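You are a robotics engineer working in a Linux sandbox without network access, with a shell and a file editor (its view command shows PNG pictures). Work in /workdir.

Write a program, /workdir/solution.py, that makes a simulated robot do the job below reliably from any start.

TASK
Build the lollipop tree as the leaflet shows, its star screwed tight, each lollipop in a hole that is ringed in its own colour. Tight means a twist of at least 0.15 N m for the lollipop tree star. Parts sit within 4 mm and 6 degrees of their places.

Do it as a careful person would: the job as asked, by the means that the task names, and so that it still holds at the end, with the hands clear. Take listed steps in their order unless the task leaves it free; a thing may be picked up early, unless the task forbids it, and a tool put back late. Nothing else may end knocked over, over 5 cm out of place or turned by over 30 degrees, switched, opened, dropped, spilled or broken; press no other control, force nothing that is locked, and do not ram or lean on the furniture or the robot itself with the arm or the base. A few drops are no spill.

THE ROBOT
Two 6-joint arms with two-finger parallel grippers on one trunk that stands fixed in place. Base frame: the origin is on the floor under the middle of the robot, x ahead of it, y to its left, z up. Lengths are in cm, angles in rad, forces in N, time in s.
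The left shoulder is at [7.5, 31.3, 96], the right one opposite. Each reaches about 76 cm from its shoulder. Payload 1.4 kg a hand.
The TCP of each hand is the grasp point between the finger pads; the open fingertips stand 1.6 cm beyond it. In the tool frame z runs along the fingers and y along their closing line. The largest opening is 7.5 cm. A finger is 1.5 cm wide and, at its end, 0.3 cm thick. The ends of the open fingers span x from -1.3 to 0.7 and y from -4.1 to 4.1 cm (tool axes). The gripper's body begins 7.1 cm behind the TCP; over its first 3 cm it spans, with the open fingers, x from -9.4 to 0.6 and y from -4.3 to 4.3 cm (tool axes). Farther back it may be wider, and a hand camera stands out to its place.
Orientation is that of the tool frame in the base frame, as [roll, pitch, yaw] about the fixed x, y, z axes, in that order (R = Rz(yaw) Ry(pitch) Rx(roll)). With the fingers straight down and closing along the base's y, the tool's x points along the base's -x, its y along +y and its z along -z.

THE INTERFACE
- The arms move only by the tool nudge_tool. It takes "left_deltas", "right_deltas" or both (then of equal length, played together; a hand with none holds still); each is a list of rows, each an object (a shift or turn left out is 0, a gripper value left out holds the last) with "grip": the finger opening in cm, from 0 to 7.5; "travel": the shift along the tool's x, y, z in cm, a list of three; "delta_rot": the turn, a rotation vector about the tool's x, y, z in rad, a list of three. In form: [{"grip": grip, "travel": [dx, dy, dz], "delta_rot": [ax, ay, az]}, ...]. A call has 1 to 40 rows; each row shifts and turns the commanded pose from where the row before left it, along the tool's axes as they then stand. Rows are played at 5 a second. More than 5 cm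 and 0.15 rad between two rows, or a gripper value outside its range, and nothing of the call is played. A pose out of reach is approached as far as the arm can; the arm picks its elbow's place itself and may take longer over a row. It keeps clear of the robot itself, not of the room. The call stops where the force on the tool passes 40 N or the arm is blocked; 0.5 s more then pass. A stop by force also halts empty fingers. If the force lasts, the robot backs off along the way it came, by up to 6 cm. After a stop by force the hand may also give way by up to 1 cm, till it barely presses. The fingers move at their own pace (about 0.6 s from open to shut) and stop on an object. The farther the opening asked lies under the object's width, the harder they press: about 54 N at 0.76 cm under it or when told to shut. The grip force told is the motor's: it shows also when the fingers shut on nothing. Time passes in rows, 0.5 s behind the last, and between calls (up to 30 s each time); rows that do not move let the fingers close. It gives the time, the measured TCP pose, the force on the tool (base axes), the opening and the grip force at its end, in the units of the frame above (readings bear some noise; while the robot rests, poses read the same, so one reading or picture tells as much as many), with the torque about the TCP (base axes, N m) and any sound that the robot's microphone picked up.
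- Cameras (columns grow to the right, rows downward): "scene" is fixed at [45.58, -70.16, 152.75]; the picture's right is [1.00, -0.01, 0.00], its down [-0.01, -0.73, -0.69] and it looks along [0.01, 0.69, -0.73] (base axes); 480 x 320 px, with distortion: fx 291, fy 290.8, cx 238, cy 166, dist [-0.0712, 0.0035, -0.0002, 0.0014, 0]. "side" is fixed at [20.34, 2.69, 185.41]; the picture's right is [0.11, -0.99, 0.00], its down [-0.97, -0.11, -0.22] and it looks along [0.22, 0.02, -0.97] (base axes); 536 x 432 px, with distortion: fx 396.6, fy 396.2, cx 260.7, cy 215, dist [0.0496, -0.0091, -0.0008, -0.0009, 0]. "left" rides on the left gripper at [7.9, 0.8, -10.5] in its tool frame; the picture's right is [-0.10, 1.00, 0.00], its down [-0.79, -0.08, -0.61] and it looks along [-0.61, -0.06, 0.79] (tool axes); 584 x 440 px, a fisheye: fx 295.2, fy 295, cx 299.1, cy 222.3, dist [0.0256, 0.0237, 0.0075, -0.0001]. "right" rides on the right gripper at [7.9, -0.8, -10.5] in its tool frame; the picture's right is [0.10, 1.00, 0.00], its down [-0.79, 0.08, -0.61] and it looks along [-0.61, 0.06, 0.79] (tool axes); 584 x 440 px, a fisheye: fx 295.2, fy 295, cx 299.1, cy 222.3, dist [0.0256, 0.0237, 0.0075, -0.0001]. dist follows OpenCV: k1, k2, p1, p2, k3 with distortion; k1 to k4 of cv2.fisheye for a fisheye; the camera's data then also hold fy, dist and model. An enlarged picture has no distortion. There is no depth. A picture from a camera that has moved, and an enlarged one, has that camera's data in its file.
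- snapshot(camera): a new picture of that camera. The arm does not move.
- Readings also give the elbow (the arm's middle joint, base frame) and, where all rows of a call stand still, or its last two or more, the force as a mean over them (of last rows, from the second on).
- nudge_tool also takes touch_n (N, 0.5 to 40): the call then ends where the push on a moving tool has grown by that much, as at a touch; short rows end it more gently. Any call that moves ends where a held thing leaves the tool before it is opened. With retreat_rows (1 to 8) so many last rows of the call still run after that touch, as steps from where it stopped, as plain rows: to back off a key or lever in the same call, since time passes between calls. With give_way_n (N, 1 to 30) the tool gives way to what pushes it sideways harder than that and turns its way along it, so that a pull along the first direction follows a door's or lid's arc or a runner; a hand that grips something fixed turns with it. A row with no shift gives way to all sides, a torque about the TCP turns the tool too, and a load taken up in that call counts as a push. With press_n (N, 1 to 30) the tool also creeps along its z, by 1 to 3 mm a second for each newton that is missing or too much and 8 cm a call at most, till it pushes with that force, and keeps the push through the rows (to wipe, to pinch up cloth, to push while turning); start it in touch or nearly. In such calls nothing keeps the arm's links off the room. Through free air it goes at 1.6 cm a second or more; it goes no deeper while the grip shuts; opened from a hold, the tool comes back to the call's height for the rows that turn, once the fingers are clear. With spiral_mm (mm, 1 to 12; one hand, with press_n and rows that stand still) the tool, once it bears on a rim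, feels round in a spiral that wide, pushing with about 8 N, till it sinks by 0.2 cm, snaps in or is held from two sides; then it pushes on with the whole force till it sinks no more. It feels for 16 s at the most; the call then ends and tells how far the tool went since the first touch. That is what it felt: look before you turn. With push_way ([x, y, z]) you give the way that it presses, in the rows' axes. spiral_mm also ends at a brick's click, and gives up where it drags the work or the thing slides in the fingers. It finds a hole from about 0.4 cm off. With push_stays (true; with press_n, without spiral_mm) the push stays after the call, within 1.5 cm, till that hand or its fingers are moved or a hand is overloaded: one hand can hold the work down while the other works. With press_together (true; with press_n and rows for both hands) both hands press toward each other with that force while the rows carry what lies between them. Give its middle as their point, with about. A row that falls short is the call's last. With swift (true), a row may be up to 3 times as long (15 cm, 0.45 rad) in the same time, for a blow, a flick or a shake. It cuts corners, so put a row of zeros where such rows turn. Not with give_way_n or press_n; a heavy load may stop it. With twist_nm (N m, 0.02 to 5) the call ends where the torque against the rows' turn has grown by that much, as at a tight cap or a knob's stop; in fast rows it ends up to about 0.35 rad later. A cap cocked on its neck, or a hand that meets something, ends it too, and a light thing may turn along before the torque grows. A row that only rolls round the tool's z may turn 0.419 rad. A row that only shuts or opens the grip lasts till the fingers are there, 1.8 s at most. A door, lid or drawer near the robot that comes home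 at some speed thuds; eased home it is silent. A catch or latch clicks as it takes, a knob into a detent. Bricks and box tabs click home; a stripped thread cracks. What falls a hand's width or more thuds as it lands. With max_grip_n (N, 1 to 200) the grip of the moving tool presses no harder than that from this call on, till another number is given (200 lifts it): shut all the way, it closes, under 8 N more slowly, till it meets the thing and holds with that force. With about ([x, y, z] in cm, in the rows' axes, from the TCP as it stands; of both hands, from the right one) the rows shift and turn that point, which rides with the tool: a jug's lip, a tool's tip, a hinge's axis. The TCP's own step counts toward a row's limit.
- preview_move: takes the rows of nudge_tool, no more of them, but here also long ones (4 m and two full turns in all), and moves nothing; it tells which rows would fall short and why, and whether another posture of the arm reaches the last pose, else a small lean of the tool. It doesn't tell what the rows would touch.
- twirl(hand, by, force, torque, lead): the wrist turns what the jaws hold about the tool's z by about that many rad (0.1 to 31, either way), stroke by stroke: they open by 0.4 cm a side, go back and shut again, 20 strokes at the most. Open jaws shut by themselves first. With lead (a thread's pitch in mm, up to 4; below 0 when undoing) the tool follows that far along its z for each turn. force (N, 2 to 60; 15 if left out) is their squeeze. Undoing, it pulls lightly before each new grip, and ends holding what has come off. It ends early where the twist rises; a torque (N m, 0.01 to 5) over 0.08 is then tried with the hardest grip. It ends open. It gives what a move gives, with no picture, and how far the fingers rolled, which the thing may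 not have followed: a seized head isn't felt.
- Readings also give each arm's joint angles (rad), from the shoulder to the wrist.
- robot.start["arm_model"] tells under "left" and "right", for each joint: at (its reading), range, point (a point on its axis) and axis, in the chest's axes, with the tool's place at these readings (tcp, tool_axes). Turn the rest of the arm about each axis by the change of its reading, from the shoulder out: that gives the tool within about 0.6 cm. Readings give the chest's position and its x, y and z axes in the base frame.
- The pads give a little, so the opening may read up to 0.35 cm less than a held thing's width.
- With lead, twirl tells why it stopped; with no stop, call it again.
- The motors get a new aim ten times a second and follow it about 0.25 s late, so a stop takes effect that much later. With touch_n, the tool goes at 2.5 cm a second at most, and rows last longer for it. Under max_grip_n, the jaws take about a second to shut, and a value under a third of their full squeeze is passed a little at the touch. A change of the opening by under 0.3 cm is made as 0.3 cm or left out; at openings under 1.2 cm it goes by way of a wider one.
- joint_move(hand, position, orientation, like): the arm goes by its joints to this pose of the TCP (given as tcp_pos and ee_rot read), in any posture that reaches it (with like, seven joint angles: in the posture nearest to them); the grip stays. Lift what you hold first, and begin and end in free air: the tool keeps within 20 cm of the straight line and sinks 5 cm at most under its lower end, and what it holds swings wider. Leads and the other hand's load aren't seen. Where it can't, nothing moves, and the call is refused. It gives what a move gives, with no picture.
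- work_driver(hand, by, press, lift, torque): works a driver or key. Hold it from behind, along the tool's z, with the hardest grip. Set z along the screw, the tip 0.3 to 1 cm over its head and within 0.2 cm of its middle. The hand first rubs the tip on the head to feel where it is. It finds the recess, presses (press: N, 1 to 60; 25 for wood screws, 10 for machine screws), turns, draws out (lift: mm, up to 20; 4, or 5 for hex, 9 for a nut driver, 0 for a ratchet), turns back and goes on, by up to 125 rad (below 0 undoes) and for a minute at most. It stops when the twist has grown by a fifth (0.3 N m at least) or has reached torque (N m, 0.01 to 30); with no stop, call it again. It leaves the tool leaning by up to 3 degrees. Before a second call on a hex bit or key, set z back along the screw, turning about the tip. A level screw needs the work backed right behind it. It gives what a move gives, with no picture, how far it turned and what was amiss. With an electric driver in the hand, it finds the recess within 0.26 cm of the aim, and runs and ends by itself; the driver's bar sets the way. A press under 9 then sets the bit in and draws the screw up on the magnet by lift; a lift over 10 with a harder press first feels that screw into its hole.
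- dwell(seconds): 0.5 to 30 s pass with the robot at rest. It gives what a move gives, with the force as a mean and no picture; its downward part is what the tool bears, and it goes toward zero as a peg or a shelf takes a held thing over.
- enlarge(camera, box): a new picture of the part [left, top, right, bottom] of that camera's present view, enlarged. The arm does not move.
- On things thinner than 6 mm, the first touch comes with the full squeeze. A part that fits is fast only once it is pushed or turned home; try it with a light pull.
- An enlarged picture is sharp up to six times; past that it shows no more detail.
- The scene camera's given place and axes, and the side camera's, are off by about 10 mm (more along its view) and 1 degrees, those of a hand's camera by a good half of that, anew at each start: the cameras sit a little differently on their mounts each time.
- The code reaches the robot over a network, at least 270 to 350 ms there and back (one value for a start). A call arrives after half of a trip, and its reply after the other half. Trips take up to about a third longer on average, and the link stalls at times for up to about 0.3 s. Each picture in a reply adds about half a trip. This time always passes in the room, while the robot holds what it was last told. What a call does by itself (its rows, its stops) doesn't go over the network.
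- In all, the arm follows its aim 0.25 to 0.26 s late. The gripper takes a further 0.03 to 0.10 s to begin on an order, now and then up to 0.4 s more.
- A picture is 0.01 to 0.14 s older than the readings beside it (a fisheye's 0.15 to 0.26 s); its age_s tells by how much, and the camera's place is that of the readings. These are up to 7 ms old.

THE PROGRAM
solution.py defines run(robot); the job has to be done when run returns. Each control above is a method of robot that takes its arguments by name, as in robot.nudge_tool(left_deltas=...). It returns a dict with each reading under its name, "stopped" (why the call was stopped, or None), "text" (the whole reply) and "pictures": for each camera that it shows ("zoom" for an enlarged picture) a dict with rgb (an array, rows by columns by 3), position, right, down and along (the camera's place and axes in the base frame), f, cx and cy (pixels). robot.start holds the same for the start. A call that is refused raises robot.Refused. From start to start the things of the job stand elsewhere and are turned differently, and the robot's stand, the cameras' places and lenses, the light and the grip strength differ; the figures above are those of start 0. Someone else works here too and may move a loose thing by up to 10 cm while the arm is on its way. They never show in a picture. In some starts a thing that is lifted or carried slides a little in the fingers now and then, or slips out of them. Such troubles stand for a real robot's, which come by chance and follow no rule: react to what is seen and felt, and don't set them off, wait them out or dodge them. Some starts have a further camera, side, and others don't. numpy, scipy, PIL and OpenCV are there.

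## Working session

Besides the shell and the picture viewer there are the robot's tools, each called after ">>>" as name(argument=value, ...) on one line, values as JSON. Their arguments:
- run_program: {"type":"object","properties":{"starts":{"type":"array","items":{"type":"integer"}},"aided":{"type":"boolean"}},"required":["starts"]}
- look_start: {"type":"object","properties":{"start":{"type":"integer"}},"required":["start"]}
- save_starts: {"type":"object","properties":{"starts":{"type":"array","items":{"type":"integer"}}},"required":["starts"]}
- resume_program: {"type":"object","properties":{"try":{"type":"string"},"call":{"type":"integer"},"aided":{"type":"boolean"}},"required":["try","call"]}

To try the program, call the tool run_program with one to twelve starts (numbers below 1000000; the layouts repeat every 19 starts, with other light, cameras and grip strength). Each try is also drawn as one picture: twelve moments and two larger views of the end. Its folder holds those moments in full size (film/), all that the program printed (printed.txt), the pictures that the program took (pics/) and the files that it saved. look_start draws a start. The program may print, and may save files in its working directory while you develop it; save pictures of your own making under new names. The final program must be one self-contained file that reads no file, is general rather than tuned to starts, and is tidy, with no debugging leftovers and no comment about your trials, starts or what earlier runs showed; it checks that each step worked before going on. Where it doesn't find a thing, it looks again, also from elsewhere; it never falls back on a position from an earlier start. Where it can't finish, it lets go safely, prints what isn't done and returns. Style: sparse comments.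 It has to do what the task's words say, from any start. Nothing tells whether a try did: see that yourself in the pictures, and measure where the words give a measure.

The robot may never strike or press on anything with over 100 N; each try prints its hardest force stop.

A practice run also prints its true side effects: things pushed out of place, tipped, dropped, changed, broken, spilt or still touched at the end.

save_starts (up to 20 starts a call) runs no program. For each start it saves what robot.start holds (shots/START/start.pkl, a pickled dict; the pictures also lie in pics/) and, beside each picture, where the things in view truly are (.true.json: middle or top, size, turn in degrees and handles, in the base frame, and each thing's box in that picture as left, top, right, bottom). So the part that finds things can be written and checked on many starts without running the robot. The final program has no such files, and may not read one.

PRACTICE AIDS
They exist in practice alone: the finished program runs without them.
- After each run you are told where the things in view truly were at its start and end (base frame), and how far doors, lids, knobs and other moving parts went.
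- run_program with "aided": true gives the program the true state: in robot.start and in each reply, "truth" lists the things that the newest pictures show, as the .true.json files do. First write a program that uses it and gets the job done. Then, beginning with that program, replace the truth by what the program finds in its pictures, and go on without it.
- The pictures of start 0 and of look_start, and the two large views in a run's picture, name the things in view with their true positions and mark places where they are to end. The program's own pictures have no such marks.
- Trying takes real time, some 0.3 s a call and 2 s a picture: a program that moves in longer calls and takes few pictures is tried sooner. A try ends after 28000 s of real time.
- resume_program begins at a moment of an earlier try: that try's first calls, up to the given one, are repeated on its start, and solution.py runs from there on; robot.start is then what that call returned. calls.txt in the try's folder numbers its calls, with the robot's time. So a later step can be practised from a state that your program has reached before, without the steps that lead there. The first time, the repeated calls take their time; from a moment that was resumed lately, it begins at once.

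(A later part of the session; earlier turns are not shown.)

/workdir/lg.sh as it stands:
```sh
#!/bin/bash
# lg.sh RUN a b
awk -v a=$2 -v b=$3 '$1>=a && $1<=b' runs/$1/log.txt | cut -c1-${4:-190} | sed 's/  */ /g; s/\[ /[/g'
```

```bash
cd /workdir; cat dev/p9.py
```

```text
# ---------------------------------------------------------------- the job

class Slot:
    """A place on the tree: what belongs there, its mouth in the base's frame, and the thing that fills it."""

    def __init__(self, label, mouth):
        self.label, self.mouth, self.thing, self.blocked = label, mouth, None, False
        self.kind, self.upper = 'lollipop' if label in SWEETS else label, mouth[2] > 0
        self.tolerance = 0.15 if self.upper else 0.2
        self.home = radial(mouth) @ pose(-(SUNK[self.kind] + ENTRY[self.kind]) * Z)


class Job(Planter):
    def __init__(self, robot):
        super().__init__(robot)
        self.refused, self.slots, self.last_seen, self.tight = robot.Refused, [], {}, False

    def build(self):
        self.survey()
        self.assemble()

    def assemble(self):
        core = [Slot('trunk', 0 * Z), Slot('tier', SHAFT * Z), Slot('bead', ROD * Z), Slot('star', ROD * Z)]
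        lower = sorted(map(Slot, self.ring_colours, BASE_HOLES), key=lambda slot: -slot.mouth[0])
        upper = sorted([Slot('pink', hole + BODY * Z) for hole in TIER_HOLES], key=lambda slot: -slot.mouth[0])
        self.slots = core + lower + upper
        for _ in range(4):
            self.tight = all(map(self.fill, core)) and self.attempt(self.tighten, core[-1].thing)
            if self.tight:
                break
            self.attempt(self.refind_base)
            self.attempt(self.check_stack, core)
        else:
            return
        self.attempt(self.refind_base)
        for _ in range(5):
            self.plant(lower)
            self.plant(upper)
            self.finish(lower, upper)
            if all(slot.thing for slot in self.slots):
                break

    def finish(self, lower, upper):
        """Straightens the lollipops, which a jolt may upset again, till one look finds them all well or one missing."""
        slots = lower + upper
        for rounds_left in range(7, -1, -1):
            seen = all([self.attempt(self.inspect, lower), self.attempt(self.inspect, upper)])
            if not all(slot.thing for slot in slots):
                return
            # On the tier even a square lean is close to the limit, so those are set upright while there is time.
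            todo = [(slot, slot.upper and rounds_left > 1) for slot in slots]
            todo = [(slot, upright) for slot, upright in todo if self.remedies(slot, upright)]
            LOG('ROUND', rounds_left, seen, [s.label for s, _ in todo], self.arms[0].robot.clock); SAVE(f'at{CALLS[0]}', (self,))  #D
            if seen and not todo:
                return
            if todo and (rounds_left < 4 or all(slot.blocked for slot, _ in todo)):
                for slot in [slot for slot, _ in todo if slot.blocked][:1]:
                    if self.attempt(self.make_room, slot.thing, dict.fromkeys(self.arms, FROM_ABOVE)):
                        self.straighten(slot, False)
                        return
            # A push away from the trunk is apt to shake the tree, so those come before the others on the tier.
            for slot, upright in sorted(todo, key=lambda item: item[1] and 1 + (self.lean(item[0].thing, item[0].mouth)[0] > -FULL)):
                self.straighten(slot, upright)

    def attempt(self, step, *details):
        """Runs a step; where it fails, deals with the trouble and gives False."""
        try:
            step(*details)
            return True
        except (Trouble, self.refused, ValueError, LookupError) as trouble:
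            LOG('TROUBLE', repr(trouble), '' if isinstance(trouble, Trouble) else traceback.format_exc())  #D
            with contextlib.suppress(Trouble, self.refused):
                self.recover(trouble)
            return False

    def recover(self, trouble):
        for arm in self.arms:
            if arm.load and arm.load.placed:
                self.let_go(arm, 1.2)
        if isinstance(trouble, Lost):
            self.forget(trouble.thing)
        elif isinstance(trouble, Shifted):
            self.refind_base()

    def forget(self, thing):
        arm = thing.holder
        if arm and arm.width > EMPTY:
            with contextlib.suppress(Lost):
                self.set_aside(arm)
        if thing.holder:
            arm.load, thing.holder = None, None
        self.last_seen[thing.label] = thing.middle, thing.failures
        self.things.remove(thing)
        for slot in self.slots:
            if slot.thing is thing:
                slot.thing = None

    def plant(self, slots):
        """Fills the open slots, first those whose lollipops are easy to pick."""
        for label in {slot.label for slot in slots} & set(self.last_seen):
            self.attempt(self.loose, label)
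        for limit in 18, NEVER:
            for k, slot in enumerate(slots):
                # A hole at the back is hard to get at between filled ones: it comes first, and is straightened at once.
                hinders = any(not s.thing and s.mouth[0] > 4 and norm(s.mouth - slot.mouth) < 6 for s in slots[:k])
                if not slot.thing and (limit == NEVER or not hinders) and self.fill(slot, limit) and slot.mouth[0] > 6:
                    self.straighten(slot, False)
                    slot.tolerance = 0.26

    def askew(self, slot):
        return slot.thing and slot.kind == 'lollipop' and self.remedies(slot)

    def undone(self, slots):
        return [slot for slot in slots if not slot.thing or self.askew(slot)]

    def straighten(self, slot, upright):
        slot.blocked = False
        for _ in range(5):
            choices = slot.thing and self.remedies(slot, upright)
            if choices and self.attempt(self.push, slot.thing, slot.mouth, choices, 0.16 if upright else 0.05):
                continue
            if not self.askew(slot):
                return
            slot.thing.failures = []
            slot.blocked = self.best_pick(slot.thing, dict.fromkeys(self.arms, FROM_ABOVE))[0] >= NEVER
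            if slot.blocked:
                return
            if not self.attempt(self.set_again, slot.thing, slot.mouth):
                self.attempt(self.refind_base)
                return

    def make_room(self, thing, outlook):
        """Takes out the one or two lollipops that keep the hands from a thing."""
        standing = [slot for slot in self.slots if slot.kind == 'lollipop' and slot.thing not in (None, thing)]
        near, things = sorted(standing, key=lambda slot: norm((slot.thing.middle - thing.middle)[:2]))[:6], self.things
        for group in [*itertools.combinations(near, 1), *itertools.combinations(near, 2)]:
            self.things = [t for t in things if all(t is not slot.thing for slot in group)]
            cost, self.things = self.best_pick(thing, outlook)[0], things
            if cost < NEVER:
                LOG('ROOM', thing.name, [(s.label, s.mouth) for s in group], cost)  #D
                for slot in sorted(group, key=lambda slot: -slot.mouth[2]):
                    self.pull_out(slot)
                return
        raise Trouble(f'there is no way to the {thing.name}')

    def pull_out(self, slot):
        thing = slot.thing
        self.pick(thing, dict.fromkeys(self.arms, FROM_ABOVE))
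        arm, slot.thing, thing.placed = thing.holder, None, False
        self.lift(arm)
        self.check_hold(arm)
        if not self.attempt(self.set_aside, arm):
            self.loose(thing.label)

    def fill(self, slot, limit=NEVER):
        """Fills a slot, unless picking a thing for it costs more than the limit."""
        for _ in range(6):
            if slot.thing or self.attempt(self.supply, slot, limit):
                break
        self.empty_hands()
        LOG('FILLED' if slot.thing else 'OPEN', slot.label, slot.mouth, self.arms[0].robot.clock); SAVE(f'at{CALLS[0]}', (self,))  #D
        return bool(slot.thing)

    def supply(self, slot, limit):
        place = self.base @ slot.home
        held = [arm.load for arm in self.arms if arm.load and arm.load.label == slot.label]
        loose = held or self.loose(slot.label)
        if not loose or slot.thing:
            return
        outlook = self.outlook(loose[0], [place])
        costs = [0 if t.holder else self.best_pick(t, outlook)[0] for t in loose]
        # What has fallen onto the base comes first, before it is fenced in.
        fallen = [k for k, t in enumerate(loose) if slot.kind == 'lollipop' and not t.holder and base_solid(self.base).distance(t.middle) < 2]
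        k = min(fallen or range(len(loose)), key=costs.__getitem__)
        if fallen and costs[k] >= NEVER:
            self.make_room(loose[k], outlook)
        elif not fallen and costs[k] >= min(limit + min(cost.min() for cost in outlook.values()), NEVER):
            return
        self.mount(loose[k], slot, self.bring(loose[k], place, outlook))

    def mount(self, thing, slot, T):
        arm = thing.holder
        joint = self.seat(arm, slot.mouth, T)
        slot.thing, thing.placed = thing, True
        if thing.kind == 'star':
            self.start_thread(arm)
        elif thing.kind == 'lollipop':
            self.release(joint, slot.mouth)
            if not slot.upper and norm((at(joint.hole) - at(self.base @ slot.home))[:2]) > 0.5:
                self.refind_base()
        else:
            self.leave(joint)
            thing.T = self.base @ slot.home

    def empty_hands(self):
        for arm in self.arms * 3:
            if arm.load:
                self.attempt(self.set_aside, arm)

    def loose(self, label):
        """The things with this label that are still to be placed; missing ones are looked for."""
        known = lambda: [t for t in self.things if t.label == label]
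        middle, failures = self.last_seen.pop(label, (None, []))
        areas = [(pose([*middle[:2], self.floor + 2]), 10, 4)] if middle is not None else []
        sides = sorted((-1, 1), key=lambda side: -side * (middle[1] if areas else 1))
        areas += [(self.mat @ pose([3, 24 * side, 2]), 22, 8) for side in sides]
        views = []
        for centre, half, count in areas:
            if len(known()) >= WANTED[label]:
                break
            arm = self.arms[int(centre[1, 3] < self.base[1, 3])]
            self.park(self.other(arm))
            self.cover(arm, level_grid(centre, (-min(half, 18), min(half, 18) + 1), (-half, half + 1), 2.5).reshape(-1, 3), count, views)
            for thing in self.find(label, list(views)):
                LOG('   found', thing.name, at(thing.T), axis(thing.T))  #D
                if len(known()) < WANTED[label] and all(norm(thing.middle - t.middle) > 2 for t in known()):
                    thing.failures = failures
                    self.admit(thing)
        return [t for t in known() if not t.placed]

    def admit(self, thing):
        """Takes note of a thing that has been found, be it in its slot or loose."""
        for slot in self.slots:
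            home = self.base @ slot.home
            if not slot.thing and slot.label == thing.label and norm(thing.middle - at(home) - MIDDLE[thing.kind] * Z) < 1.4:
                slot.thing, thing.placed = thing, True
                thing.T = thing.T if thing.kind == 'star' else home
        if thing.placed or all(solid.distance(thing.middle) > 0.6 for t in self.things if t.placed for solid in solids_of(t)):
            self.things.append(thing)

    def refind_base(self):
        """Finds the base anew from its rings; what is on it moves along."""
        views = []
        for arm in self.arms:
            self.park(self.other(arm))
            self.cover(arm, carry(self.base, BASE_HOLES), 2, views, 32)
        marks = [(view.on_level(px, self.base[2, 3]), hole) for view in views for px, hue, _ in ring_marks(view, 31) if view.ray(px)[2] < -0.4
                 for hole, colour in zip(BASE_HOLES, self.ring_colours) if hue[colour] < min(hue.values()) + 0.1]
        if len(marks) < 12:
            raise Trouble('the base is not in sight')
        points, holes = map(np.array, zip(*marks))
        turns = pose(R=self.base[:3, :3]) @ turn(Z, np.arange(-1.55, 1.55, 0.03))
        middles = points - carry(turns, holes)
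        votes = np.array([np.maximum(0.8 - cdist(m, m), 0).sum(1) for m in middles])
        k, n = np.unravel_index(votes.argmax(), votes.shape)
        base, count = fit_rings(views, pose(middles[k, n]) @ turns[k], BASE_HOLES, [1, 1, 0.05, 0.002, 0.002, 0.1], (1.0, 0.6, 0.4))
        LOG('   base', at(inv(self.base) @ base), np.degrees(rotvec(inv(self.base) @ base)), count)  #D
        if count < 6:
            raise Trouble('the base is not in sight')
        moved = inv(self.base) @ base
        base = self.base @ pose(at(moved) * [1, 1, 0]) @ turn(Z, rotvec(moved)[2])
        for thing in self.things:
            if thing.placed:
                thing.T = base @ inv(self.base) @ thing.T
        self.base = base

    def check_stack(self, slots):
        """Opens the slots of the parts that are gone from the top of the stack."""
        for slot in [slot for slot in slots[::-1] if slot.thing]:
            thing, views = slot.thing, []
            for arm in self.arms:
                self.park(self.other(arm))
                self.cover(arm, thing.middle[None], 1, views, enlarge=carry(thing.T, FILLING[thing.kind][:, :3]))
            guesses = thing.T @ turn(Z, np.arange(0, PI, 0.4) if thing.kind == 'star' else [0])
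            if any(locate([view], thing, guesses, [0.4] * 3 + [0.05] * 3, pose())[1] > 0.35 for view in views):
                return
            LOG('GONE', slot.label, slot.mouth)  #D
            self.forget(thing)

    def look_over(self, slots):
        """For each filled slot, the nearest views that show its lollipop."""
        views, filled = [], [slot for slot in slots if slot.thing]
        extent = np.r_[carry(self.base, [slot.mouth for slot in slots]), carry(self.base, [slot.mouth + 6 * Z for slot in slots])]
        for k, arm in enumerate(self.arms * 2):
            unseen = [slot.thing.middle for slot in filled if k < 2 or len(slot.thing.showing(views)) < 2]
            if unseen:
                self.park(self.other(arm))
                self.cover(arm, np.array(unseen), 1 + (len(slots) > 4 or k > 1), views, enlarge=extent)
        return {slot: slot.thing.showing(views)[:4] for slot in filled}

    def inspect(self, slots):
        """Measures how the lollipops lean, and opens the slots of those that are gone."""
        for again in False, True:
            shown, shifts = self.look_over(slots), []
            for slot, views in shown.items():
                seen = [s for s in (self.standing(slot.thing, slot.mouth, view) for view in views) if s]
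                shifts += [norm(at(hole) - carry(self.base, [slot.mouth])[0]) for hole, _ in seen] or [FAR]
                if seen:
                    ball = np.median([at(T) for _, T in seen], 0)
                    slot.thing.T = self.base @ radial(slot.mouth) @ frame(ball, ball + 0.9 * Z)
                    LOG('   SEEN', slot.label, slot.mouth, ball[:2], *[at(s[1])[:2] for s in seen], 'truth', TRUTH(self.arms[0].robot, slot.thing))  #D
            gone = [slot for slot, views in shown.items() if len(views) < 2]
            LOG('   shifts', np.percentile(shifts or [0], [50, 100]))  #D
            if again or not gone and np.median(shifts or [0]) < 0.5:
                break
            self.refind_base()
        for slot in gone:
            LOG('GONE', slot.label, slot.mouth)  #D
            self.forget(slot.thing)

    def withdraw(self):
        self.empty_hands()
        for arm in self.arms * 2:
            self.attempt(self.park, arm)
        faults = [f'{slot.label} ({"askew" if slot.thing else "missing"})' for slot in self.undone(self.slots)] if self.slots else ['the whole tree']
        faults += ['star (not tight)'] * (not self.tight)
        print('Not done: ' + ', '.join(faults) if faults else 'The lollipop tree is built.')
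```

```bash
cd /workdir; ./lg.sh 058_start10 574 700 170 | head -120
```

```text
574 tree [0.06 0.04 0.09] [0.2 -0.18 -0.03] q 0.59
574 ball [0.64 0.15 5.8 ] from [0.53 0.15 5.81] q 0.73
574 LEAN purple lollipop [0.64 0.15 5.8 ] truth ([45.8, 7.4, 80.0], 5, 1.0) 1112.4
574 FILLED purple [7.12 5.17 0. ] 1112.4
574 pick orange lollipop 2.06 right ball [46.98 -22.93 82.36] axis in tool [-0. 0.26 -0.97] 4.22 1112.4
579 spot orange lollipop [0.25 0.05 0.05] [-0. 0. 0.] q 0.81
581 spot orange lollipop [-0. -0.01 0.04] [0. 0. 0.] q 0.9
585 take right ball off [0.11 -0.05 0.11] [0.03 0.03 0.04]
586 width 2.56 2.62 56.2
588 lifted [-0.64 -0.35 0.52] [0.79 0.26 3.5 ]
589 bound [0.1 -0.13 2.73] [0.04 0.04 -0.11] [1.9 0.4 0.7]
590 lifted [-0.09 -0.14 3.56] [0.23 0.04 0.46]
591 evidence 5.5 1.46
591 hold orange lollipop right [-0.3 0.09 0.79] [-0. 0.28 -0.96] moved [0. 0.09 0. ] 1.46 q 0.78
591 setting 0.36 0.28 least 0.65
594 to [0.13 -0.37 0.9 ] tip [0.06 -0.39 0.91] tilt [-0.04 0.03 -0.08] F [-11.2 -5.1 -1.3]
595 evidence 4.55 1.2
596 evidence 3.73 1.76
596 hold orange lollipop right [-0.34 0.27 0.78] [-0.01 0.31 -0.95] moved [-0.04 0.18 -0.01] 1.76 q 0.59
596 tree [-0.41 -0.3 0.12] [0.07 -0.09 -0.48] q 0.68
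597 to [0.14 -0.34 0.9 ] tip [0.27 0.17 0.31] tilt [0.75 0.71 0.2 ] F [5.6 2.5 -0.5]
598 evidence 4.84 1.83
599 evidence 3.85 2.52
599 hold orange lollipop right [-0.68 0.02 1.3 ] [0.01 0.27 -0.96] moved [-0.34 -0.25 0.52] 2.52 q 0.6
599 tree [-0.39 -0.3 0.13] [0.08 -0.12 -0.49] q 0.68
600 to [0. 0. 0.3] tip [0.06 0.14 0.25] tilt [0.13 -0.36 -0.07] F [7.4 3.8 -0.8]
601 to [0. 0. 0.3] tip [0.04 0.14 0.25] tilt [0.24 -0.24 -0.02] F [-2.7 -0.8 0.2]
602 trace [-0.26 0.15 -1. ] tip [0.01 0.19 -0.44] tilt [0.11 -0.34 -0.07] F [5.9 2. 2.8]
603 trace [-0.23 0.27 -2.4 ] tip [0.03 0.22 -0.53] tilt [-0.3 -0.71 -0.06] F [0.9 -1.1 6. ]
604 trace [-0.31 0.36 -2.7 ] tip [0.16 0.23 -0.55] tilt [-0.52 -1.18 -0.08] F [2.7 -0.9 8.2]
605 to [0.13 -0.37 0.9 ] tip [0.31 -0.03 0.9 ] tilt [0.43 -0.46 0.01] F [-2.3 -1.5 -0.1]
606 evidence 5.62 2.47
607 evidence 5.2 2.37
607 hold orange lollipop right [-0.69 0.07 1.26] [-0.03 0.29 -0.96] moved [-0.02 0.05 -0.04] 2.37 q 0.65
612 evidence 4.3 1.39
613 evidence 4.98 1.78
613 hold orange lollipop right [-0.73 0.07 1.26] [-0. 0.28 -0.96] moved [-0.03 -0. 0. ] 1.78 q 0.75
613 tree [-0.48 -0.12 0.11] [0.07 -0.09 -0.31] q 0.66
614 to [0. 0. 0.3] tip [-0.09 0.12 -0.16] tilt [0.53 0.15 -0.09] F [6.6 2.3 -0.1]
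615 to [0. 0. 0.3] tip [-0.11 0.15 -0. ] tilt [0.62 0.2 -0.09] F [0.4 -0.4 -0.7]
616 trace [-0.26 0.15 -1. ] tip [-0.07 0.09 -0.37] tilt [0.3 -0.02 -0.16] F [1.6 -0.5 0.6]
617 trace [-0.26 0.15 -1. ] tip [-0.06 0.07 -0.39] tilt [0.24 -0.06 -0.13] F [-5.3 -2.8 0. ]
618 trace [-0.3 0.17 -1. ] tip [-0.11 0.14 -0.38] tilt [0.23 -0.06 -0.13] F [1.9 0.9 1.4]
619 trace [-0.09 0.18 -1. ] tip [0.18 0.12 -0.35] tilt [0.12 -0.17 -0.08] F [-0.1 -0.3 0.2]
620 trace [-0.33 -0.11 -1. ] tip [0.13 0. -0.38] tilt [0.24 -0.05 0.04] F [-1.3 -0.5 0.3]
621 to [0.13 -0.36 0.9 ] tip [0.45 -0.45 1.38] tilt [0.03 -0.19 0.05] F [-4.2 -2.3 -1.6]
622 evidence 5.0 1.6
622 hold orange lollipop right [-0.71 0.04 1.24] [-0.03 0.28 -0.96] moved [0.02 -0.03 -0.02] 1.6 q 0.54
622 tree [-0.42 -0.25 0.1 ] [0.07 -0.09 -0.45] q 0.68
623 to [0. 0. 0.3] tip [0.06 -0.01 0.26] tilt [0.93 0.26 -0.06] F [3.1 0.8 0.9]
624 trace [-0.26 0.15 -1. ] tip [0.04 -0.03 -0.46] tilt [0.02 -0.29 -0.06] F [1.2 0.4 0.8]
625 trace [-0.23 0.27 -2.4 ] tip [0.08 -0.07 -1.89] tilt [-0.03 -0.29 -0.02] F [7.9 3.8 0.1]
626 trace [-0.05 0.06 -1.7 ] tip [0.11 -0.11 -1.41] tilt [0.03 -0.23 -0.02] F [-0.5 -1.1 -0.1]
627 tree [-0.45 -0.22 0.2 ] [0.14 -0.04 -0.48] q 0.58
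627 ball [0.14 0.16 5.8 ] from [0.1 0.12 5.89] q 0.65
628 trace [0.04 -0.07 -1.75] tip [-0.01 -0.03 -1.27] tilt [0.65 3.69 0.29] F [-2.5 0. -0.3]
628 release 0 1.6 [-0.93 0.43 999.13 0.56] closing [-0.48 0.82 0.32] ball [0.48 0.04 6.12] axis [3.7 0.58]
631 tree [-0.43 -0.27 0.25] [0.2 -0.07 -0.47] q 0.64
631 ball [0.15 -0.63 5.8 ] from [0.43 0.06 6.08] q 0.92
631 LEAN orange lollipop [0.15 -0.63 5.8 ] truth ([44.9, -3.8, 80.0], 6, -8.0) 1221.2
647 base [-0.49 -0.13 0.02] [0.03 0.04 -0.18] 17
647 FILLED orange [7.12 -5.17 0. ] 1248.2
647 pick blue lollipop 1.84 left ball [40.71 20.29 82.54] axis in tool [-0. -0.26 -0.97] 4.22 1248.2
652 spot blue lollipop [-0.13 -0.02 -0.09] [-0. 0. 0.] q 0.89
654 spot blue lollipop [-0.01 0.02 0.01] [-0. 0. -0.] q 0.86
658 take left ball off [0.14 -0.07 0.09] [0.03 0.2 -0.06]
659 width 2.6 2.62 55.9
661 lifted [-0.93 0.33 0.26] [0.89 -0.22 3.48]
662 bound [0.07 0.18 2.42] [-0.11 -0.06 -0.09] [-0.1 0.5 1.4]
663 lifted [-0.19 0.21 3.23] [0.15 -0.1 0.5 ]
664 evidence 5.7 4.53
664 hold blue lollipop left [-0.29 0.06 0.84] [-0.08 -0.25 -0.96] moved [0.06 0.06 0.03] 4.53 q 0.57
664 setting 0.36 0.28 least 0.47
667 to [0.27 0.21 0.9 ] tip [0.3 0.15 1.01] tilt [0.08 0.04 -0.04] F [-0.5 0.2 1.2]
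668 evidence 4.62 0.51
668 hold blue lollipop left [-0.32 0.05 0.83] [-0.08 -0.24 -0.97] moved [-0.03 -0.01 -0. ] 0.51 q 0.62
668 tree [-0.73 0.29 0.07] [-0.02 -0.11 0.37] q 0.66
669 to [0.27 0.21 0.9 ] tip [0.19 0.04 0.56] tilt [-0.01 0.71 -0.01] F [3.1 -0.5 -1.2]
670 evidence 5.0 1.59
670 hold blue lollipop left [-0.34 0.05 0.83] [-0.1 -0.26 -0.96] moved [-0.02 0. -0.01] 1.59 q 0.58
670 tree [-0.69 0.27 0.09] [-0.01 -0.14 0.34] q 0.66
671 to [0. 0. 0.3] tip [-0.14 -0.11 0.04] tilt [-0.17 0.56 0.05] F [6. -2.9 1.3]
672 to [0. 0. 0.3] tip [-0.19 -0.1 0.01] tilt [-0.14 0.71 -0. ] F [1.5 -0.6 -1.4]
673 trace [-0.46 -0.07 -1. ] tip [-0.09 -0.17 -0.02] tilt [-0.26 -0.12 -0.17] F [-0.2 0.7 4.1]
674 trace [0.05 0.38 -0.3 ] tip [-0.08 -0.11 -0. ] tilt [-0.21 0.31 -0.25] F [-2.4 0.6 0.1]
675 trace [0.2 0.64 -0.3 ] tip [-0.04 0.12 -0. ] tilt [-0.4 0.63 -0.36] F [-2.6 0.2 -0.2]
676 trace [-0.46 -0.07 -1. ] tip [-0.29 -0.11 -0.63] tilt [-0.3 0.18 -0.09] F [-0.2 1.1 -1.2]
677 trace [-0.41 0.07 -2.4 ] tip [-0.2 -0.11 -1.52] tilt [-0.3 0.18 -0.07] F [0.9 -0.4 4.4]
678 trace [-0.09 0.02 -1.7 ] tip [-0.17 -0.09 -1.48] tilt [-0.22 0.46 -0.06] F [-1.7 1.2 1.5]
679 tree [-0.77 0.28 0.13] [-0.07 0.03 0.43] q 0.54
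679 ball [-0.05 0.04 5.8 ] from [-0.05 0.04 5.87] q 0.8
680 trace [0.11 0.03 -1.75] tip [-0.04 0.04 -1.44] tilt [1.29 2.96 0. ] F [1.4 -0.7 1.9]
680 release 0 1.6 [-1.34 -0.55 3.4 -0.61] closing [0.49 0.83 -0.28] ball [0.36 -0.01 5.95] axis [3.22 -0.26]
683 tree [-0.7 0.34 0.17] [-0.03 -0.03 0.44] q 0.59
683 ball [0.61 0.07 5.8 ] from [0.28 0.04 5.91] q 0.89
683 LEAN blue lollipop [0.61 0.07 5.8 ] truth ([40.3, 10.7, 80.0], 5, -107.0) 1312.7
697 base [-0.62 0.19 -0.02] [-0.01 0.01 0.47] 18
697 FILLED blue [2.72 8.37 0. ] 1336.5
697 pick green lollipop 1.92 right ball [46.73 -35.06 82.41] axis in tool [-0. 0.26 -0.97] 4.22 1336.5
```

```bash
cd /workdir; cat dev/p8.py dev/p8b.py
```

```text
# ---------------------------------------------------------------- joining

def radial(mouth):
    """The frame of a mouth on the tree, with x pointing away from the trunk."""
    return pose(mouth) @ turn(Z, np.arctan2(mouth[1], mouth[0]))


class Joint:
    """Leads an arm's load to a mouth: a hole's rim or a peg's top, with z up."""

    def __init__(self, arm, mouth):
        self.arm, self.thing = arm, arm.load
        self.entry = pose(ENTRY[self.thing.kind] * Z)
        self.bias = at(arm.bias)
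        self.face(mouth)

    def face(self, mouth):
        M = inv(mouth) @ self.thing.T
        yaw = np.arctan2(M[1, 0] - M[0, 1], M[0, 0] + M[1, 1])
        self.hole, self.mouth = mouth, mouth @ turn(Z, yaw - wrap(yaw, PI / 2) * (SYMMETRY[self.thing.kind] == 4))

    @property
    def tip(self):
        return at(inv(self.mouth) @ self.thing.T @ self.entry)

    def tool(self, point, tilt=0 * Z):
        return self.mouth @ pose(point) @ turn(tilt) @ inv(self.entry) @ self.arm.hold

    def move(self, point, tilt=0 * Z, speed=2.5, **options):
        self.arm.slide(pose(self.bias) @ self.tool(point, tilt), speed, **options)
        LOG('      to', np.array(point), 'tip', self.tip, 'tilt', np.degrees(rotvec(inv(self.mouth) @ self.thing.T)), 'F', self.arm.force)  #D
        return self.tip

    def trace(self, points, tilt=0 * Z):
        self.arm.slide([pose(self.bias) @ self.tool(point, tilt) for point in points], 1.5)
        LOG('      trace', np.array(points[-1]), 'tip', self.tip, 'tilt', np.degrees(rotvec(inv(self.mouth) @ self.thing.T)), 'F', self.arm.force)  #D
        return self.tip

    def correct(self, miss, share):
        self.bias = self.bias - share * self.mouth[:3, :3] @ miss

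    def hover(self, point, tilt=0 * Z, within=0.12, tries=3):
        for _ in range(tries):
            miss = self.move(point, tilt) - point
            if norm(miss[:2]) < within and abs(miss[2]) < 0.25:
                break
            self.correct(miss, 0.6)

    def drop_in(self, offset):
        """Tries to slip the load's tip in by lowering it straight."""
        for _ in range(2):
            self.hover(offset + 0.35 * Z)
            if self.trace([offset - 0.75 * Z, offset - 0.75 * Z + 0.55 * self.down])[2] < -0.42:
                return True
            self.move(offset + 1.2 * Z)
        return False

    def dip(self, corner):
        return np.cross(Z, unit(corner)) * (0.18 if self.thing.kind == 'trunk' else -0.15)

    def corner_in(self, corner, offset):
        """Dips one corner of a square joint in, slides it home along the diagonal and straightens up."""
        tilt = self.dip(corner)
        self.hover(offset - 0.25 * corner + 0.85 * Z, tilt, 0.15, 2)
        self.move(offset - 0.25 * corner - 0.5 * Z, tilt, 1.5)
        self.move(offset + 0.45 * corner - 0.7 * Z, tilt, 1.2)
        self.move(offset + 0.1 * corner - 1.2 * Z, speed=1.5)
        return self.tip[2] < -0.55

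    def push_home(self):
        """Pushes the load down, rocking it if it sticks; beside its place it would go deeper."""
        depth = SUNK[self.thing.kind]
        for tilt in [0 * Z, *circle(4, 0.035), 0 * Z]:
            tip = self.move(-(depth + 0.9) * Z, tilt)
            if tip[2] < 0.4 - depth:
                self.move([*tip[:2], tip[2] - 0.2])
                return tip[2] > -0.5 - depth
        return False

    @property
    def down(self):
        """The way to aim for a straight push down, as the arm yields mostly at its shoulder."""
        out = (at(self.mouth) - self.arm.shoulder) @ self.mouth[:3, :3]
        return -Z + out * [1, 1, 0] * out[2] / norm(out[:2]) ** 2

    def feel_in(self, random):
        """Presses a stick's tip into its hole; where it misses, drags it lightly across."""
        self.hover(0.3 * Z, tries=2)
        hole, path = 0 * Z, [0 * Z]
        for k in range(5):
            tip = self.trace(path + list(hole + circle(4, 0.15) + np.linspace(0.4, 1.0, 4)[:, None] * self.down))
            if tip[2] < -0.4:
                return True
            hole, path = random.normal(0, 0.04 * k, 3) * [1, 1, 0], []
            way = unit((hole - tip) * [1, 1, 0])
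            for pull in 0.4, 0.7, 1.0:
                if tip[2] > -0.2 and (hole - tip) @ way > 0.03:
                    self.correct(Z * (tip[2] > 0.1), 0.2)
                    tip = self.trace([hole + 0.3 * self.down, hole + pull * way + 0.3 * self.down])
        return False

    def sink(self):
        """Lowers a stick till it bears on its hole's bottom; beside the hole it would go deeper."""
        bottom, path = -SUNK['lollipop'] * Z, []
        for press, least in (0.9, 1.35), (1.2, 1.25):
            depth = -self.trace([*path, bottom, bottom + press * self.down])[2]
            if depth > least:
                self.trace([bottom + 0.2 * self.down])
                return depth < 2.05
            path = list(circle(4, 0.3, -2))
        return False


class Fitter(Hands):
    def marks(self, upper):
        """What can be seen of the tree's base or of its upper part, in the base's frame."""
        if not upper:
            return ring_pieces(BASE_HOLES, self.ring_colours)
        return ring_pieces(TIER_HOLES + BODY * Z, ['pink'] * 4) + [('steel', tube(0.3, ROD - 0.9, ROD, 12))]

    def tree_view(self, arm, thing, mouth, upper, radius=9.5, before=None):
        """A picture of a thing and the marks around a mouth; from the other arm if this one sees them poorly."""
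        near = np.array([points.mean(0) for _, points in self.marks(upper)])
        near = carry(self.base, near[norm((near - mouth)[:, :2]) < radius])
        eye = at(arm.T @ arm.eye)
        flat = unit(eye - (thing.middle if thing.placed else near.mean(0)))[2] < 0.3
        side = (flat or self.screened(arm, thing)) and self.side_view(arm, thing, at(before.T) if before else eye, 1.5, near)
        return side or self.sight(arm, thing, 1.5, near)

    def tree_in(self, view, mouth, upper, doubt=1):
        """The tree's pose as a view shows it around a mouth, and how well."""
        spread = doubt * np.array([0.25, 0.25, 0.12, 0.025, 0.025, 0.05] if upper else [0.25, 0.25, 0.12, 0.008, 0.008, 0.015])
        attempt = lambda shift: fit([view], self.marks(upper), pose(shift) @ self.base, spread, pivot=pose(mouth * [1, 1, 0]))
        first = attempt(0 * Z)
        tree, quality = first if first[1] > 0.45 else max(first, *map(attempt, circle(6, 0.7)), key=lambda result: result[1])
        LOG('   tree', carry(tree, [mouth])[0] - carry(self.base, [mouth])[0], np.degrees(rotvec(tree @ inv(self.base))), 'q', quality)  #D
        return tree, quality

    def watch(self, arm, views, mouth, upper):
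        """Measures the hold from pictures taken by the other arm, each of them placed by the tree's marks."""
        thing = arm.load
        for view in views:
            view.T = self.base @ inv(self.tree_in(view, mouth, upper)[0]) @ view.T
        T, quality = locate(views, thing, [thing.T], [0.3] * 3 + [1e-3 if thing.kind == 'lollipop' else 0.04] * 3, pose(), 0.15)
        LOG('   watch', at(T) - at(thing.T), np.degrees(axis(T) - axis(thing.T)), quality, [unit(at(v.T) - at(T)) for v in views])  #D
        for k, view in enumerate(views): SHOT(view, f'watch{k}', (thing.pieces + [('white', tube(STICK, -TIP, -NECK, 24))] * (thing.kind == 'lollipop'), T), (self.marks(upper), self.base))  #D
        if quality > 0.22:
            thing.T, arm.hold = T, inv(T) @ arm.T

    def line_up(self, joint, mouth, height, doubtful=False):
        """Hovers over a mouth, given in the base's frame, and measures both the load and the tree; gives the change at the tip."""
        arm, upper = joint.arm, mouth[2] > 0 and joint.thing.kind != 'tier'
        point = height * Z
        if joint.thing.kind == 'lollipop':
            # The white tip shows best against the far side of the coloured ring.
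            eye = at(inv(joint.mouth) @ joint.tool(point) @ arm.eye)
            behind = -0.85 * unit(eye * [1, 1, 0])
            point = behind + (eye - behind) * height / eye[2]
        joint.move(point, speed=4)
        view = self.tree_view(arm, joint.thing, mouth, upper)
        before, tip = arm.hold, joint.tip
        if view.arm is not arm:
            self.watch(arm, [self.tree_view(arm, joint.thing, mouth, upper, before=view), view], mouth, upper)
        elif not self.check_hold(arm, view) or doubtful:
            self.examine(arm, view)
        if norm(rotvec(inv(before) @ arm.hold)) > 0.2:
            raise Trouble(f'the {joint.thing.name} has turned in the hand')
        tree, quality = self.tree_in(view, mouth, upper)
        SHOT(view, 'tree', (self.marks(upper), tree), (arm.load.pieces, arm.load.T))  #D
        if quality < 0.2:
            raise Shifted('the tree is not where it was')
        joint.face(tree @ radial(mouth))
        return norm(joint.tip - tip)

    def enter(self, joint, mouth, offset, doubtful):
        """Tries once to push the load home."""
        arm, kind = joint.arm, joint.thing.kind
        lead = (ROD - SHAFT) * (kind == 'tier')
        if self.line_up(joint, mouth, lead + 0.9, doubtful) > 0.35:
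            self.line_up(joint, mouth, lead + 0.9)
        if kind == 'lollipop':
            return joint.feel_in(self.random) and joint.sink()
        if SYMMETRY[kind] == 4:
            if lead:
                joint.hover((lead + 0.5) * Z)
            corners = brick([-1, 1], [-1, 1], [0])
            tools = np.array([joint.tool(0 * Z, joint.dip(corner)) for corner in corners])
            cost = self.trial(arm, tools, [(0 * Z, 0, arm.width), (Z, 0, arm.width)], [joint.thing])
            entered = joint.corner_in(corners[np.argmin(cost + self.random.uniform(0, 0.5, 4))], offset)
        else:
            entered = joint.drop_in(offset)
        return entered and (kind == 'star' or joint.push_home())

    def seat(self, arm, mouth, T):
        """Joins the load, still held, to the tree; T is the tool's pose when it is home."""
        thing = arm.load
        self.park(self.other(arm))
        self.go(arm, arm.ik(pose(RISE[thing.kind] * Z) @ T))
        joint = Joint(arm, self.base @ radial(mouth))
        ahead = unit(at(inv(self.base @ pose(mouth)) @ T @ arm.eye) * [1, 1, 0])
        try:
            for k, offset in enumerate(0.2 * np.array([0 * Z, 0 * Z, *self.random.permutation([ahead, -ahead]), *np.cross([Z, -Z], ahead)])):
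                if self.enter(joint, mouth, offset, k % 2 and thing.kind == 'lollipop'):
                    return joint
            raise Trouble(f'the {thing.name} does not go in')
        except Trouble:
            arm.retreat(max(RISE[thing.kind] - SUNK[thing.kind] - joint.tip[2], 0.5) * Z)
            raise

    def leave(self, joint):
        """Lets go of a part that is home and sees that it stays there."""
        arm, thing = joint.arm, joint.thing
        self.let_go(arm, 0.8)
        thing.T = home = joint.mouth @ pose(-(SUNK[thing.kind] + ENTRY[thing.kind]) * Z)
        seen = self.spot(arm, thing, [], 2)
        off = thing.middle - carry(home, [MIDDLE[thing.kind] * Z])[0]
        LOG('   left', off, axis(thing.T), TRUTH(arm.robot, thing), arm.robot.clock)  #D
        if not seen or norm(off) > 1.3:
            raise Lost(thing)


# ---------------------------------------------------------------- the lollipops

LEANING = 0.07
FULL = 0.42
DEPTH = {False: 1.6, True: 1.48}
FROM_ABOVE = np.array([grasp.finish for grasp in GRASPS['lollipop']])


def pushers():
    """Ways to push a ball along z: their bother, the hand's opening, and the tool's poses around the ball's middle."""
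    def around(point, way, rolls):
        return turn(Z, rolls) @ inv(frame(point, way, np.cross(Y, way) + 1e-3 * X))

    for edge, way in ([0, 0, 1.6], Z), ([0.6, 0, 1.6], unit([1, 0, 1.5])), ([0.6, 0, 1.6], unit([1.5, 0, 1])), ([0.62, 0, 0.9], X):
        yield 0, 1.7, around(edge + 1.05 * way, way, np.add.outer([0, PI], [-0.35, -0.17, 0, 0.17, 0.35]).ravel())
        yield 4, 0, around(edge + BALL * way, way, np.arange(36) * PI / 18)
    for side, width, slope in itertools.product((1, -1), (3.5, 4.6), (0, 0.3, 0.55)):
        yield 3 + 4 * slope, width, turn(Y, -slope) @ around([-0.2, side * (BALL - width / 2), 0.9], side * Y, np.arange(36) * PI / 18)


class Planter(Turner):
    """A loose stick leans in its hole: within bounds along or across the tree's rim, too far between these ways."""

    def standing(self, thing, mouth, view=None, arm=None):
        """The frame of a hole and a lollipop's pose in it, as a view or an arm's camera shows them; or None."""
        upper = mouth[2] > 0
        view = view or self.tree_view(arm, thing, mouth, upper, 13)
        tree, certain = self.tree_in(view, mouth, upper, 2)
        hole = frame(at(tree @ radial(mouth)), axis(self.base), axis(tree @ radial(mouth), 0))
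        guesses = np.array([at(inv(hole) @ thing.T) * [1, 1, 0]] if thing.holder else [0 * Z, *circle(4, 0.7)])
        doubt = 0.2 if thing.holder else 0.5
        T, quality = locate([view], thing, hole @ pose(guesses + (TIP - DEPTH[upper]) * Z), [doubt, doubt, 0.03] + [1e-3] * 3, pose())
        ball = at(inv(hole) @ T)
        LOG('   ball', ball, 'from', at(inv(hole) @ thing.T), 'q', quality); SHOT(view, 'ball', (thing.pieces, T), (self.marks(upper), tree))  #D
        if certain > 0.2 and quality > 0.42 and norm(ball[:2]) < 1.3 and unit(at(view.T) - at(T))[2] > 0.25:
            return hole, frame(ball, ball + 0.9 * Z)
        return None

    def release(self, joint, mouth):
        """Lets go of a lollipop so that it leans squarely, or on the tier ready for a push, and measures how it stands."""
        arm, thing, upper = joint.arm, joint.thing, mouth[2] > 0
        if seen := self.standing(thing, mouth, arm=arm):
            thing.T = seen[0] @ seen[1]
            arm.hold = inv(thing.T) @ arm.T
            joint.face(seen[0])
        ways = circle(4, 1.3 if upper else 1, 0, upper * PI / 4)
        sides = ways @ (inv(joint.mouth) @ joint.hole)[:3, :3].T
        bottom, tilts, spares = -DEPTH[upper] * Z, LEANING * np.cross(Z, sides), (1.6, 1.2, 0.8)
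        tools = np.array([joint.tool(bottom, tilt) for tilt in tilts])
        cost = np.array([self.trial(arm, tools, [(0 * Z, back, arm.width + spare) for back in (0, 1.5, 3, 5)], [thing], 0.2) - spare for spare in spares])
        cost += self.random.uniform(0, 0.5, 4)
        cost += [min(self.best_push(thing, joint.hole, -0.6 * way)[0], 9) for way in ways] if upper else [0, 0.6, 0.4, 0.6]
        n, k = np.unravel_index(cost.argmin(), cost.shape)
        joint.trace([bottom + 0.1 * Z] * 2 + [bottom + 0.08 * sides[k] + (0.05 if upper else 0.15) * joint.down] * 2, tilts[k])
        LOG('   release', k, spares[n], cost[n], 'closing', axis(inv(joint.hole) @ arm.T, 1), 'ball', at(inv(joint.hole) @ thing.T), 'axis', np.degrees(axis(inv(joint.hole) @ thing.T)[:2]))  #D
        self.let_go(arm, spares[n])
        seen = self.standing(thing, mouth, arm=arm)
        if not seen and not self.spot(arm, thing, [], 2):
            raise Lost(thing)
        thing.T = self.base @ radial(mouth) @ (seen[1] if seen else pose((TIP - SUNK['lollipop']) * Z))
        LOG('   LEAN', thing.name, seen and at(seen[1]), 'truth', TRUTH(arm.robot, thing), arm.robot.clock)  #D

    def remedies(self, slot, upright=False):
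        """The axes of its hole along which a push would bring a lollipop nearer to leaning squarely, or to standing upright."""
        lean = np.abs(self.lean(slot.thing, slot.mouth))
        full = [way for way in (X, Y) if lean @ way > FULL]
        if upright:
            return full + [X + Y] * (len(full) == 2)
        return [X + Y - way for way in full if lean @ (X + Y - way) > slot.tolerance]

    def set_again(self, thing, mouth):
        """Takes hold of a lollipop in its hole and lets it go anew."""
        before, thing.failures = at(thing.T), []
        self.pick(thing, dict.fromkeys(self.arms, FROM_ABOVE))
        arm = thing.holder
        self.release(Joint(arm, pose(at(thing.T) - before) @ self.base @ radial(mouth)), mouth)

    def best_push(self, thing, hole, stroke):
        """Cost, arm, opening and the tool's pose for touching a lollipop's ball to push it by a stroke in its hole's frame."""
        options, way = [], hole[:3, :3] @ unit(stroke)
        for arm, (bother, width, poses) in itertools.product(self.arms, pushers()):
            if width != 1.7 and np.abs(stroke[:2]).min() > 0.3:
                continue
            T = frame(at(thing.T), way, Z) @ poses
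            cost = np.maximum(self.trial(arm, T, [(-0.4 * way, back, width) for back in (0, 1.5, 3, 5)], []),
                              self.trial(arm, T, [(norm(stroke) * way, back, width + (width == 1.7)) for back in (0, 2)], [thing]))
            cost += bother + sum(8 * np.exp(-(norm(T - F).sum(-1) / 2) ** 2) for F in thing.failures) + 6 * (width == 1.7) * axis(T, 1)[:, 2] ** 2
            alive = cost < NEVER
            if alive.any():
                E = T[alive] @ arm.eye
                marks = carry(hole, [*circle(4, 1.0), 6 * Z])
                shown = arm.lens.sample(unhidden(arm.lens), arm.lens.pixel(carry(inv(E), marks))).mean(1)
                rays = unit(at(thing.T) - at(E))
                cost[alive] += 8 * (1 - shown) + 6 * self.blindness(at(E), marks, thing) + 3 * (rays @ way) ** 2 + 6 * (1 + rays[:, 2]) ** 2
                cost[alive] += 0.2 * np.abs(arm.ik(T[alive]) - arm.q).max(1)
                options.append((cost.min(), arm, width, T[cost.argmin()]))
        return min(options, key=lambda option: option[0], default=(NEVER, None, None, None))

    def push(self, thing, mouth, choices, past):
        """Pushes a standing lollipop's ball along one of a choice of axes, from the side on which it leans to just past the middle."""
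        hole, lean = self.base @ radial(mouth), self.lean(thing, mouth)
        options = []
        for axes in choices:
            goal = np.where(axes, -past, np.where(np.abs(lean) > FULL, 0.65, past)) * np.sign(lean)
            cost, *rest = self.best_push(thing, hole, (goal - lean) * axes)
            options.append((cost - 4 * sum(axes), *rest, goal, unit(-np.sign(lean) * axes)))
        cost, arm, width, T, goal, way = min(options, key=lambda option: option[0])
        ahead = hole[:3, :3] @ way
        LOG('push', mouth, 'from', lean, 'to', goal, cost, arm and (arm.name, width, axis(T), ahead @ T[:3, :3]), self.arms[0].robot.clock)  #D
        if cost > (12 if mouth[2] else 6):
            raise Trouble(f'the {thing.name} cannot be pushed')
        self.park(self.other(arm))
        thing.failures.append(T)
        self.go(arm, arm.ik(pose(-0.4 * ahead) @ T @ pose(-4 * Z)), width)
        touch, seen = carry(inv(T), [at(thing.T)])[0], self.gauge(arm, thing, mouth)
        if not seen or norm(self.lean(thing, mouth) - lean) > 0.35:
            return
        hole, lean, target = seen[0], self.lean(thing, mouth), goal + at(seen[1]) * Z
        start = pose(carry(hole, [target + ((lean - goal) @ way - 0.4) * way])[0] - carry(T, [touch])[0]) @ T
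        lacking = lambda: target - carry(inv(hole) @ arm.T, [touch])[0]
        across = lambda miss: np.clip(0.6 * (miss - (miss @ way) * way), -0.2, 0.2)
        nudge = lambda shift, speed: arm.slide(pose(hole[:3, :3] @ shift) @ arm.fk(arm.aim), speed)
        arm.slide(arm.bias @ start, 4)
        arm.settle(start, touch, 0.2, 1)
        for _ in range(7):
            if lacking() @ way > 0.5:
                nudge(across(lacking()) + min(lacking() @ way - 0.35, 0.28) * way, 0.8)
                LOG('      run-up', lacking())  #D
        for _ in range(6):
            left = goal - self.lean(thing, mouth) if self.gauge(arm, thing, mouth) else 0 * Z
            LOG('   pushed', self.lean(thing, mouth), 'hand', carry(inv(hole) @ arm.T, [touch])[0], TRUTH(arm.robot, thing))  #D
            if left @ way < 0.06:
                break
            nudge(across(left * (width == 1.7) + lacking() * Z) * (left @ way > 0.25) + min(0.6 * left @ way, 0.2) * way, 0.3)
        if width == 1.7:
            arm.grip(2.7)
            self.gauge(arm, thing, mouth); LOG('   opened', self.lean(thing, mouth), TRUTH(arm.robot, thing))  #D
        arm.slide(pose(-0.5 * ahead) @ arm.fk(arm.aim))
        arm.back_off(4)
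        self.gauge(arm, thing, mouth)
        thing.failures.pop()
        LOG('   PUSHED', self.lean(thing, mouth), TRUTH(arm.robot, thing), arm.robot.clock)  #D

    def lean(self, thing, mouth):
        return at(inv(self.base @ radial(mouth)) @ thing.T) * [1, 1, 0]

    def gauge(self, arm, thing, mouth):
        seen = self.standing(thing, mouth, arm=arm)
        if seen:
            thing.T = self.base @ radial(mouth) @ seen[1]
        return seen
```

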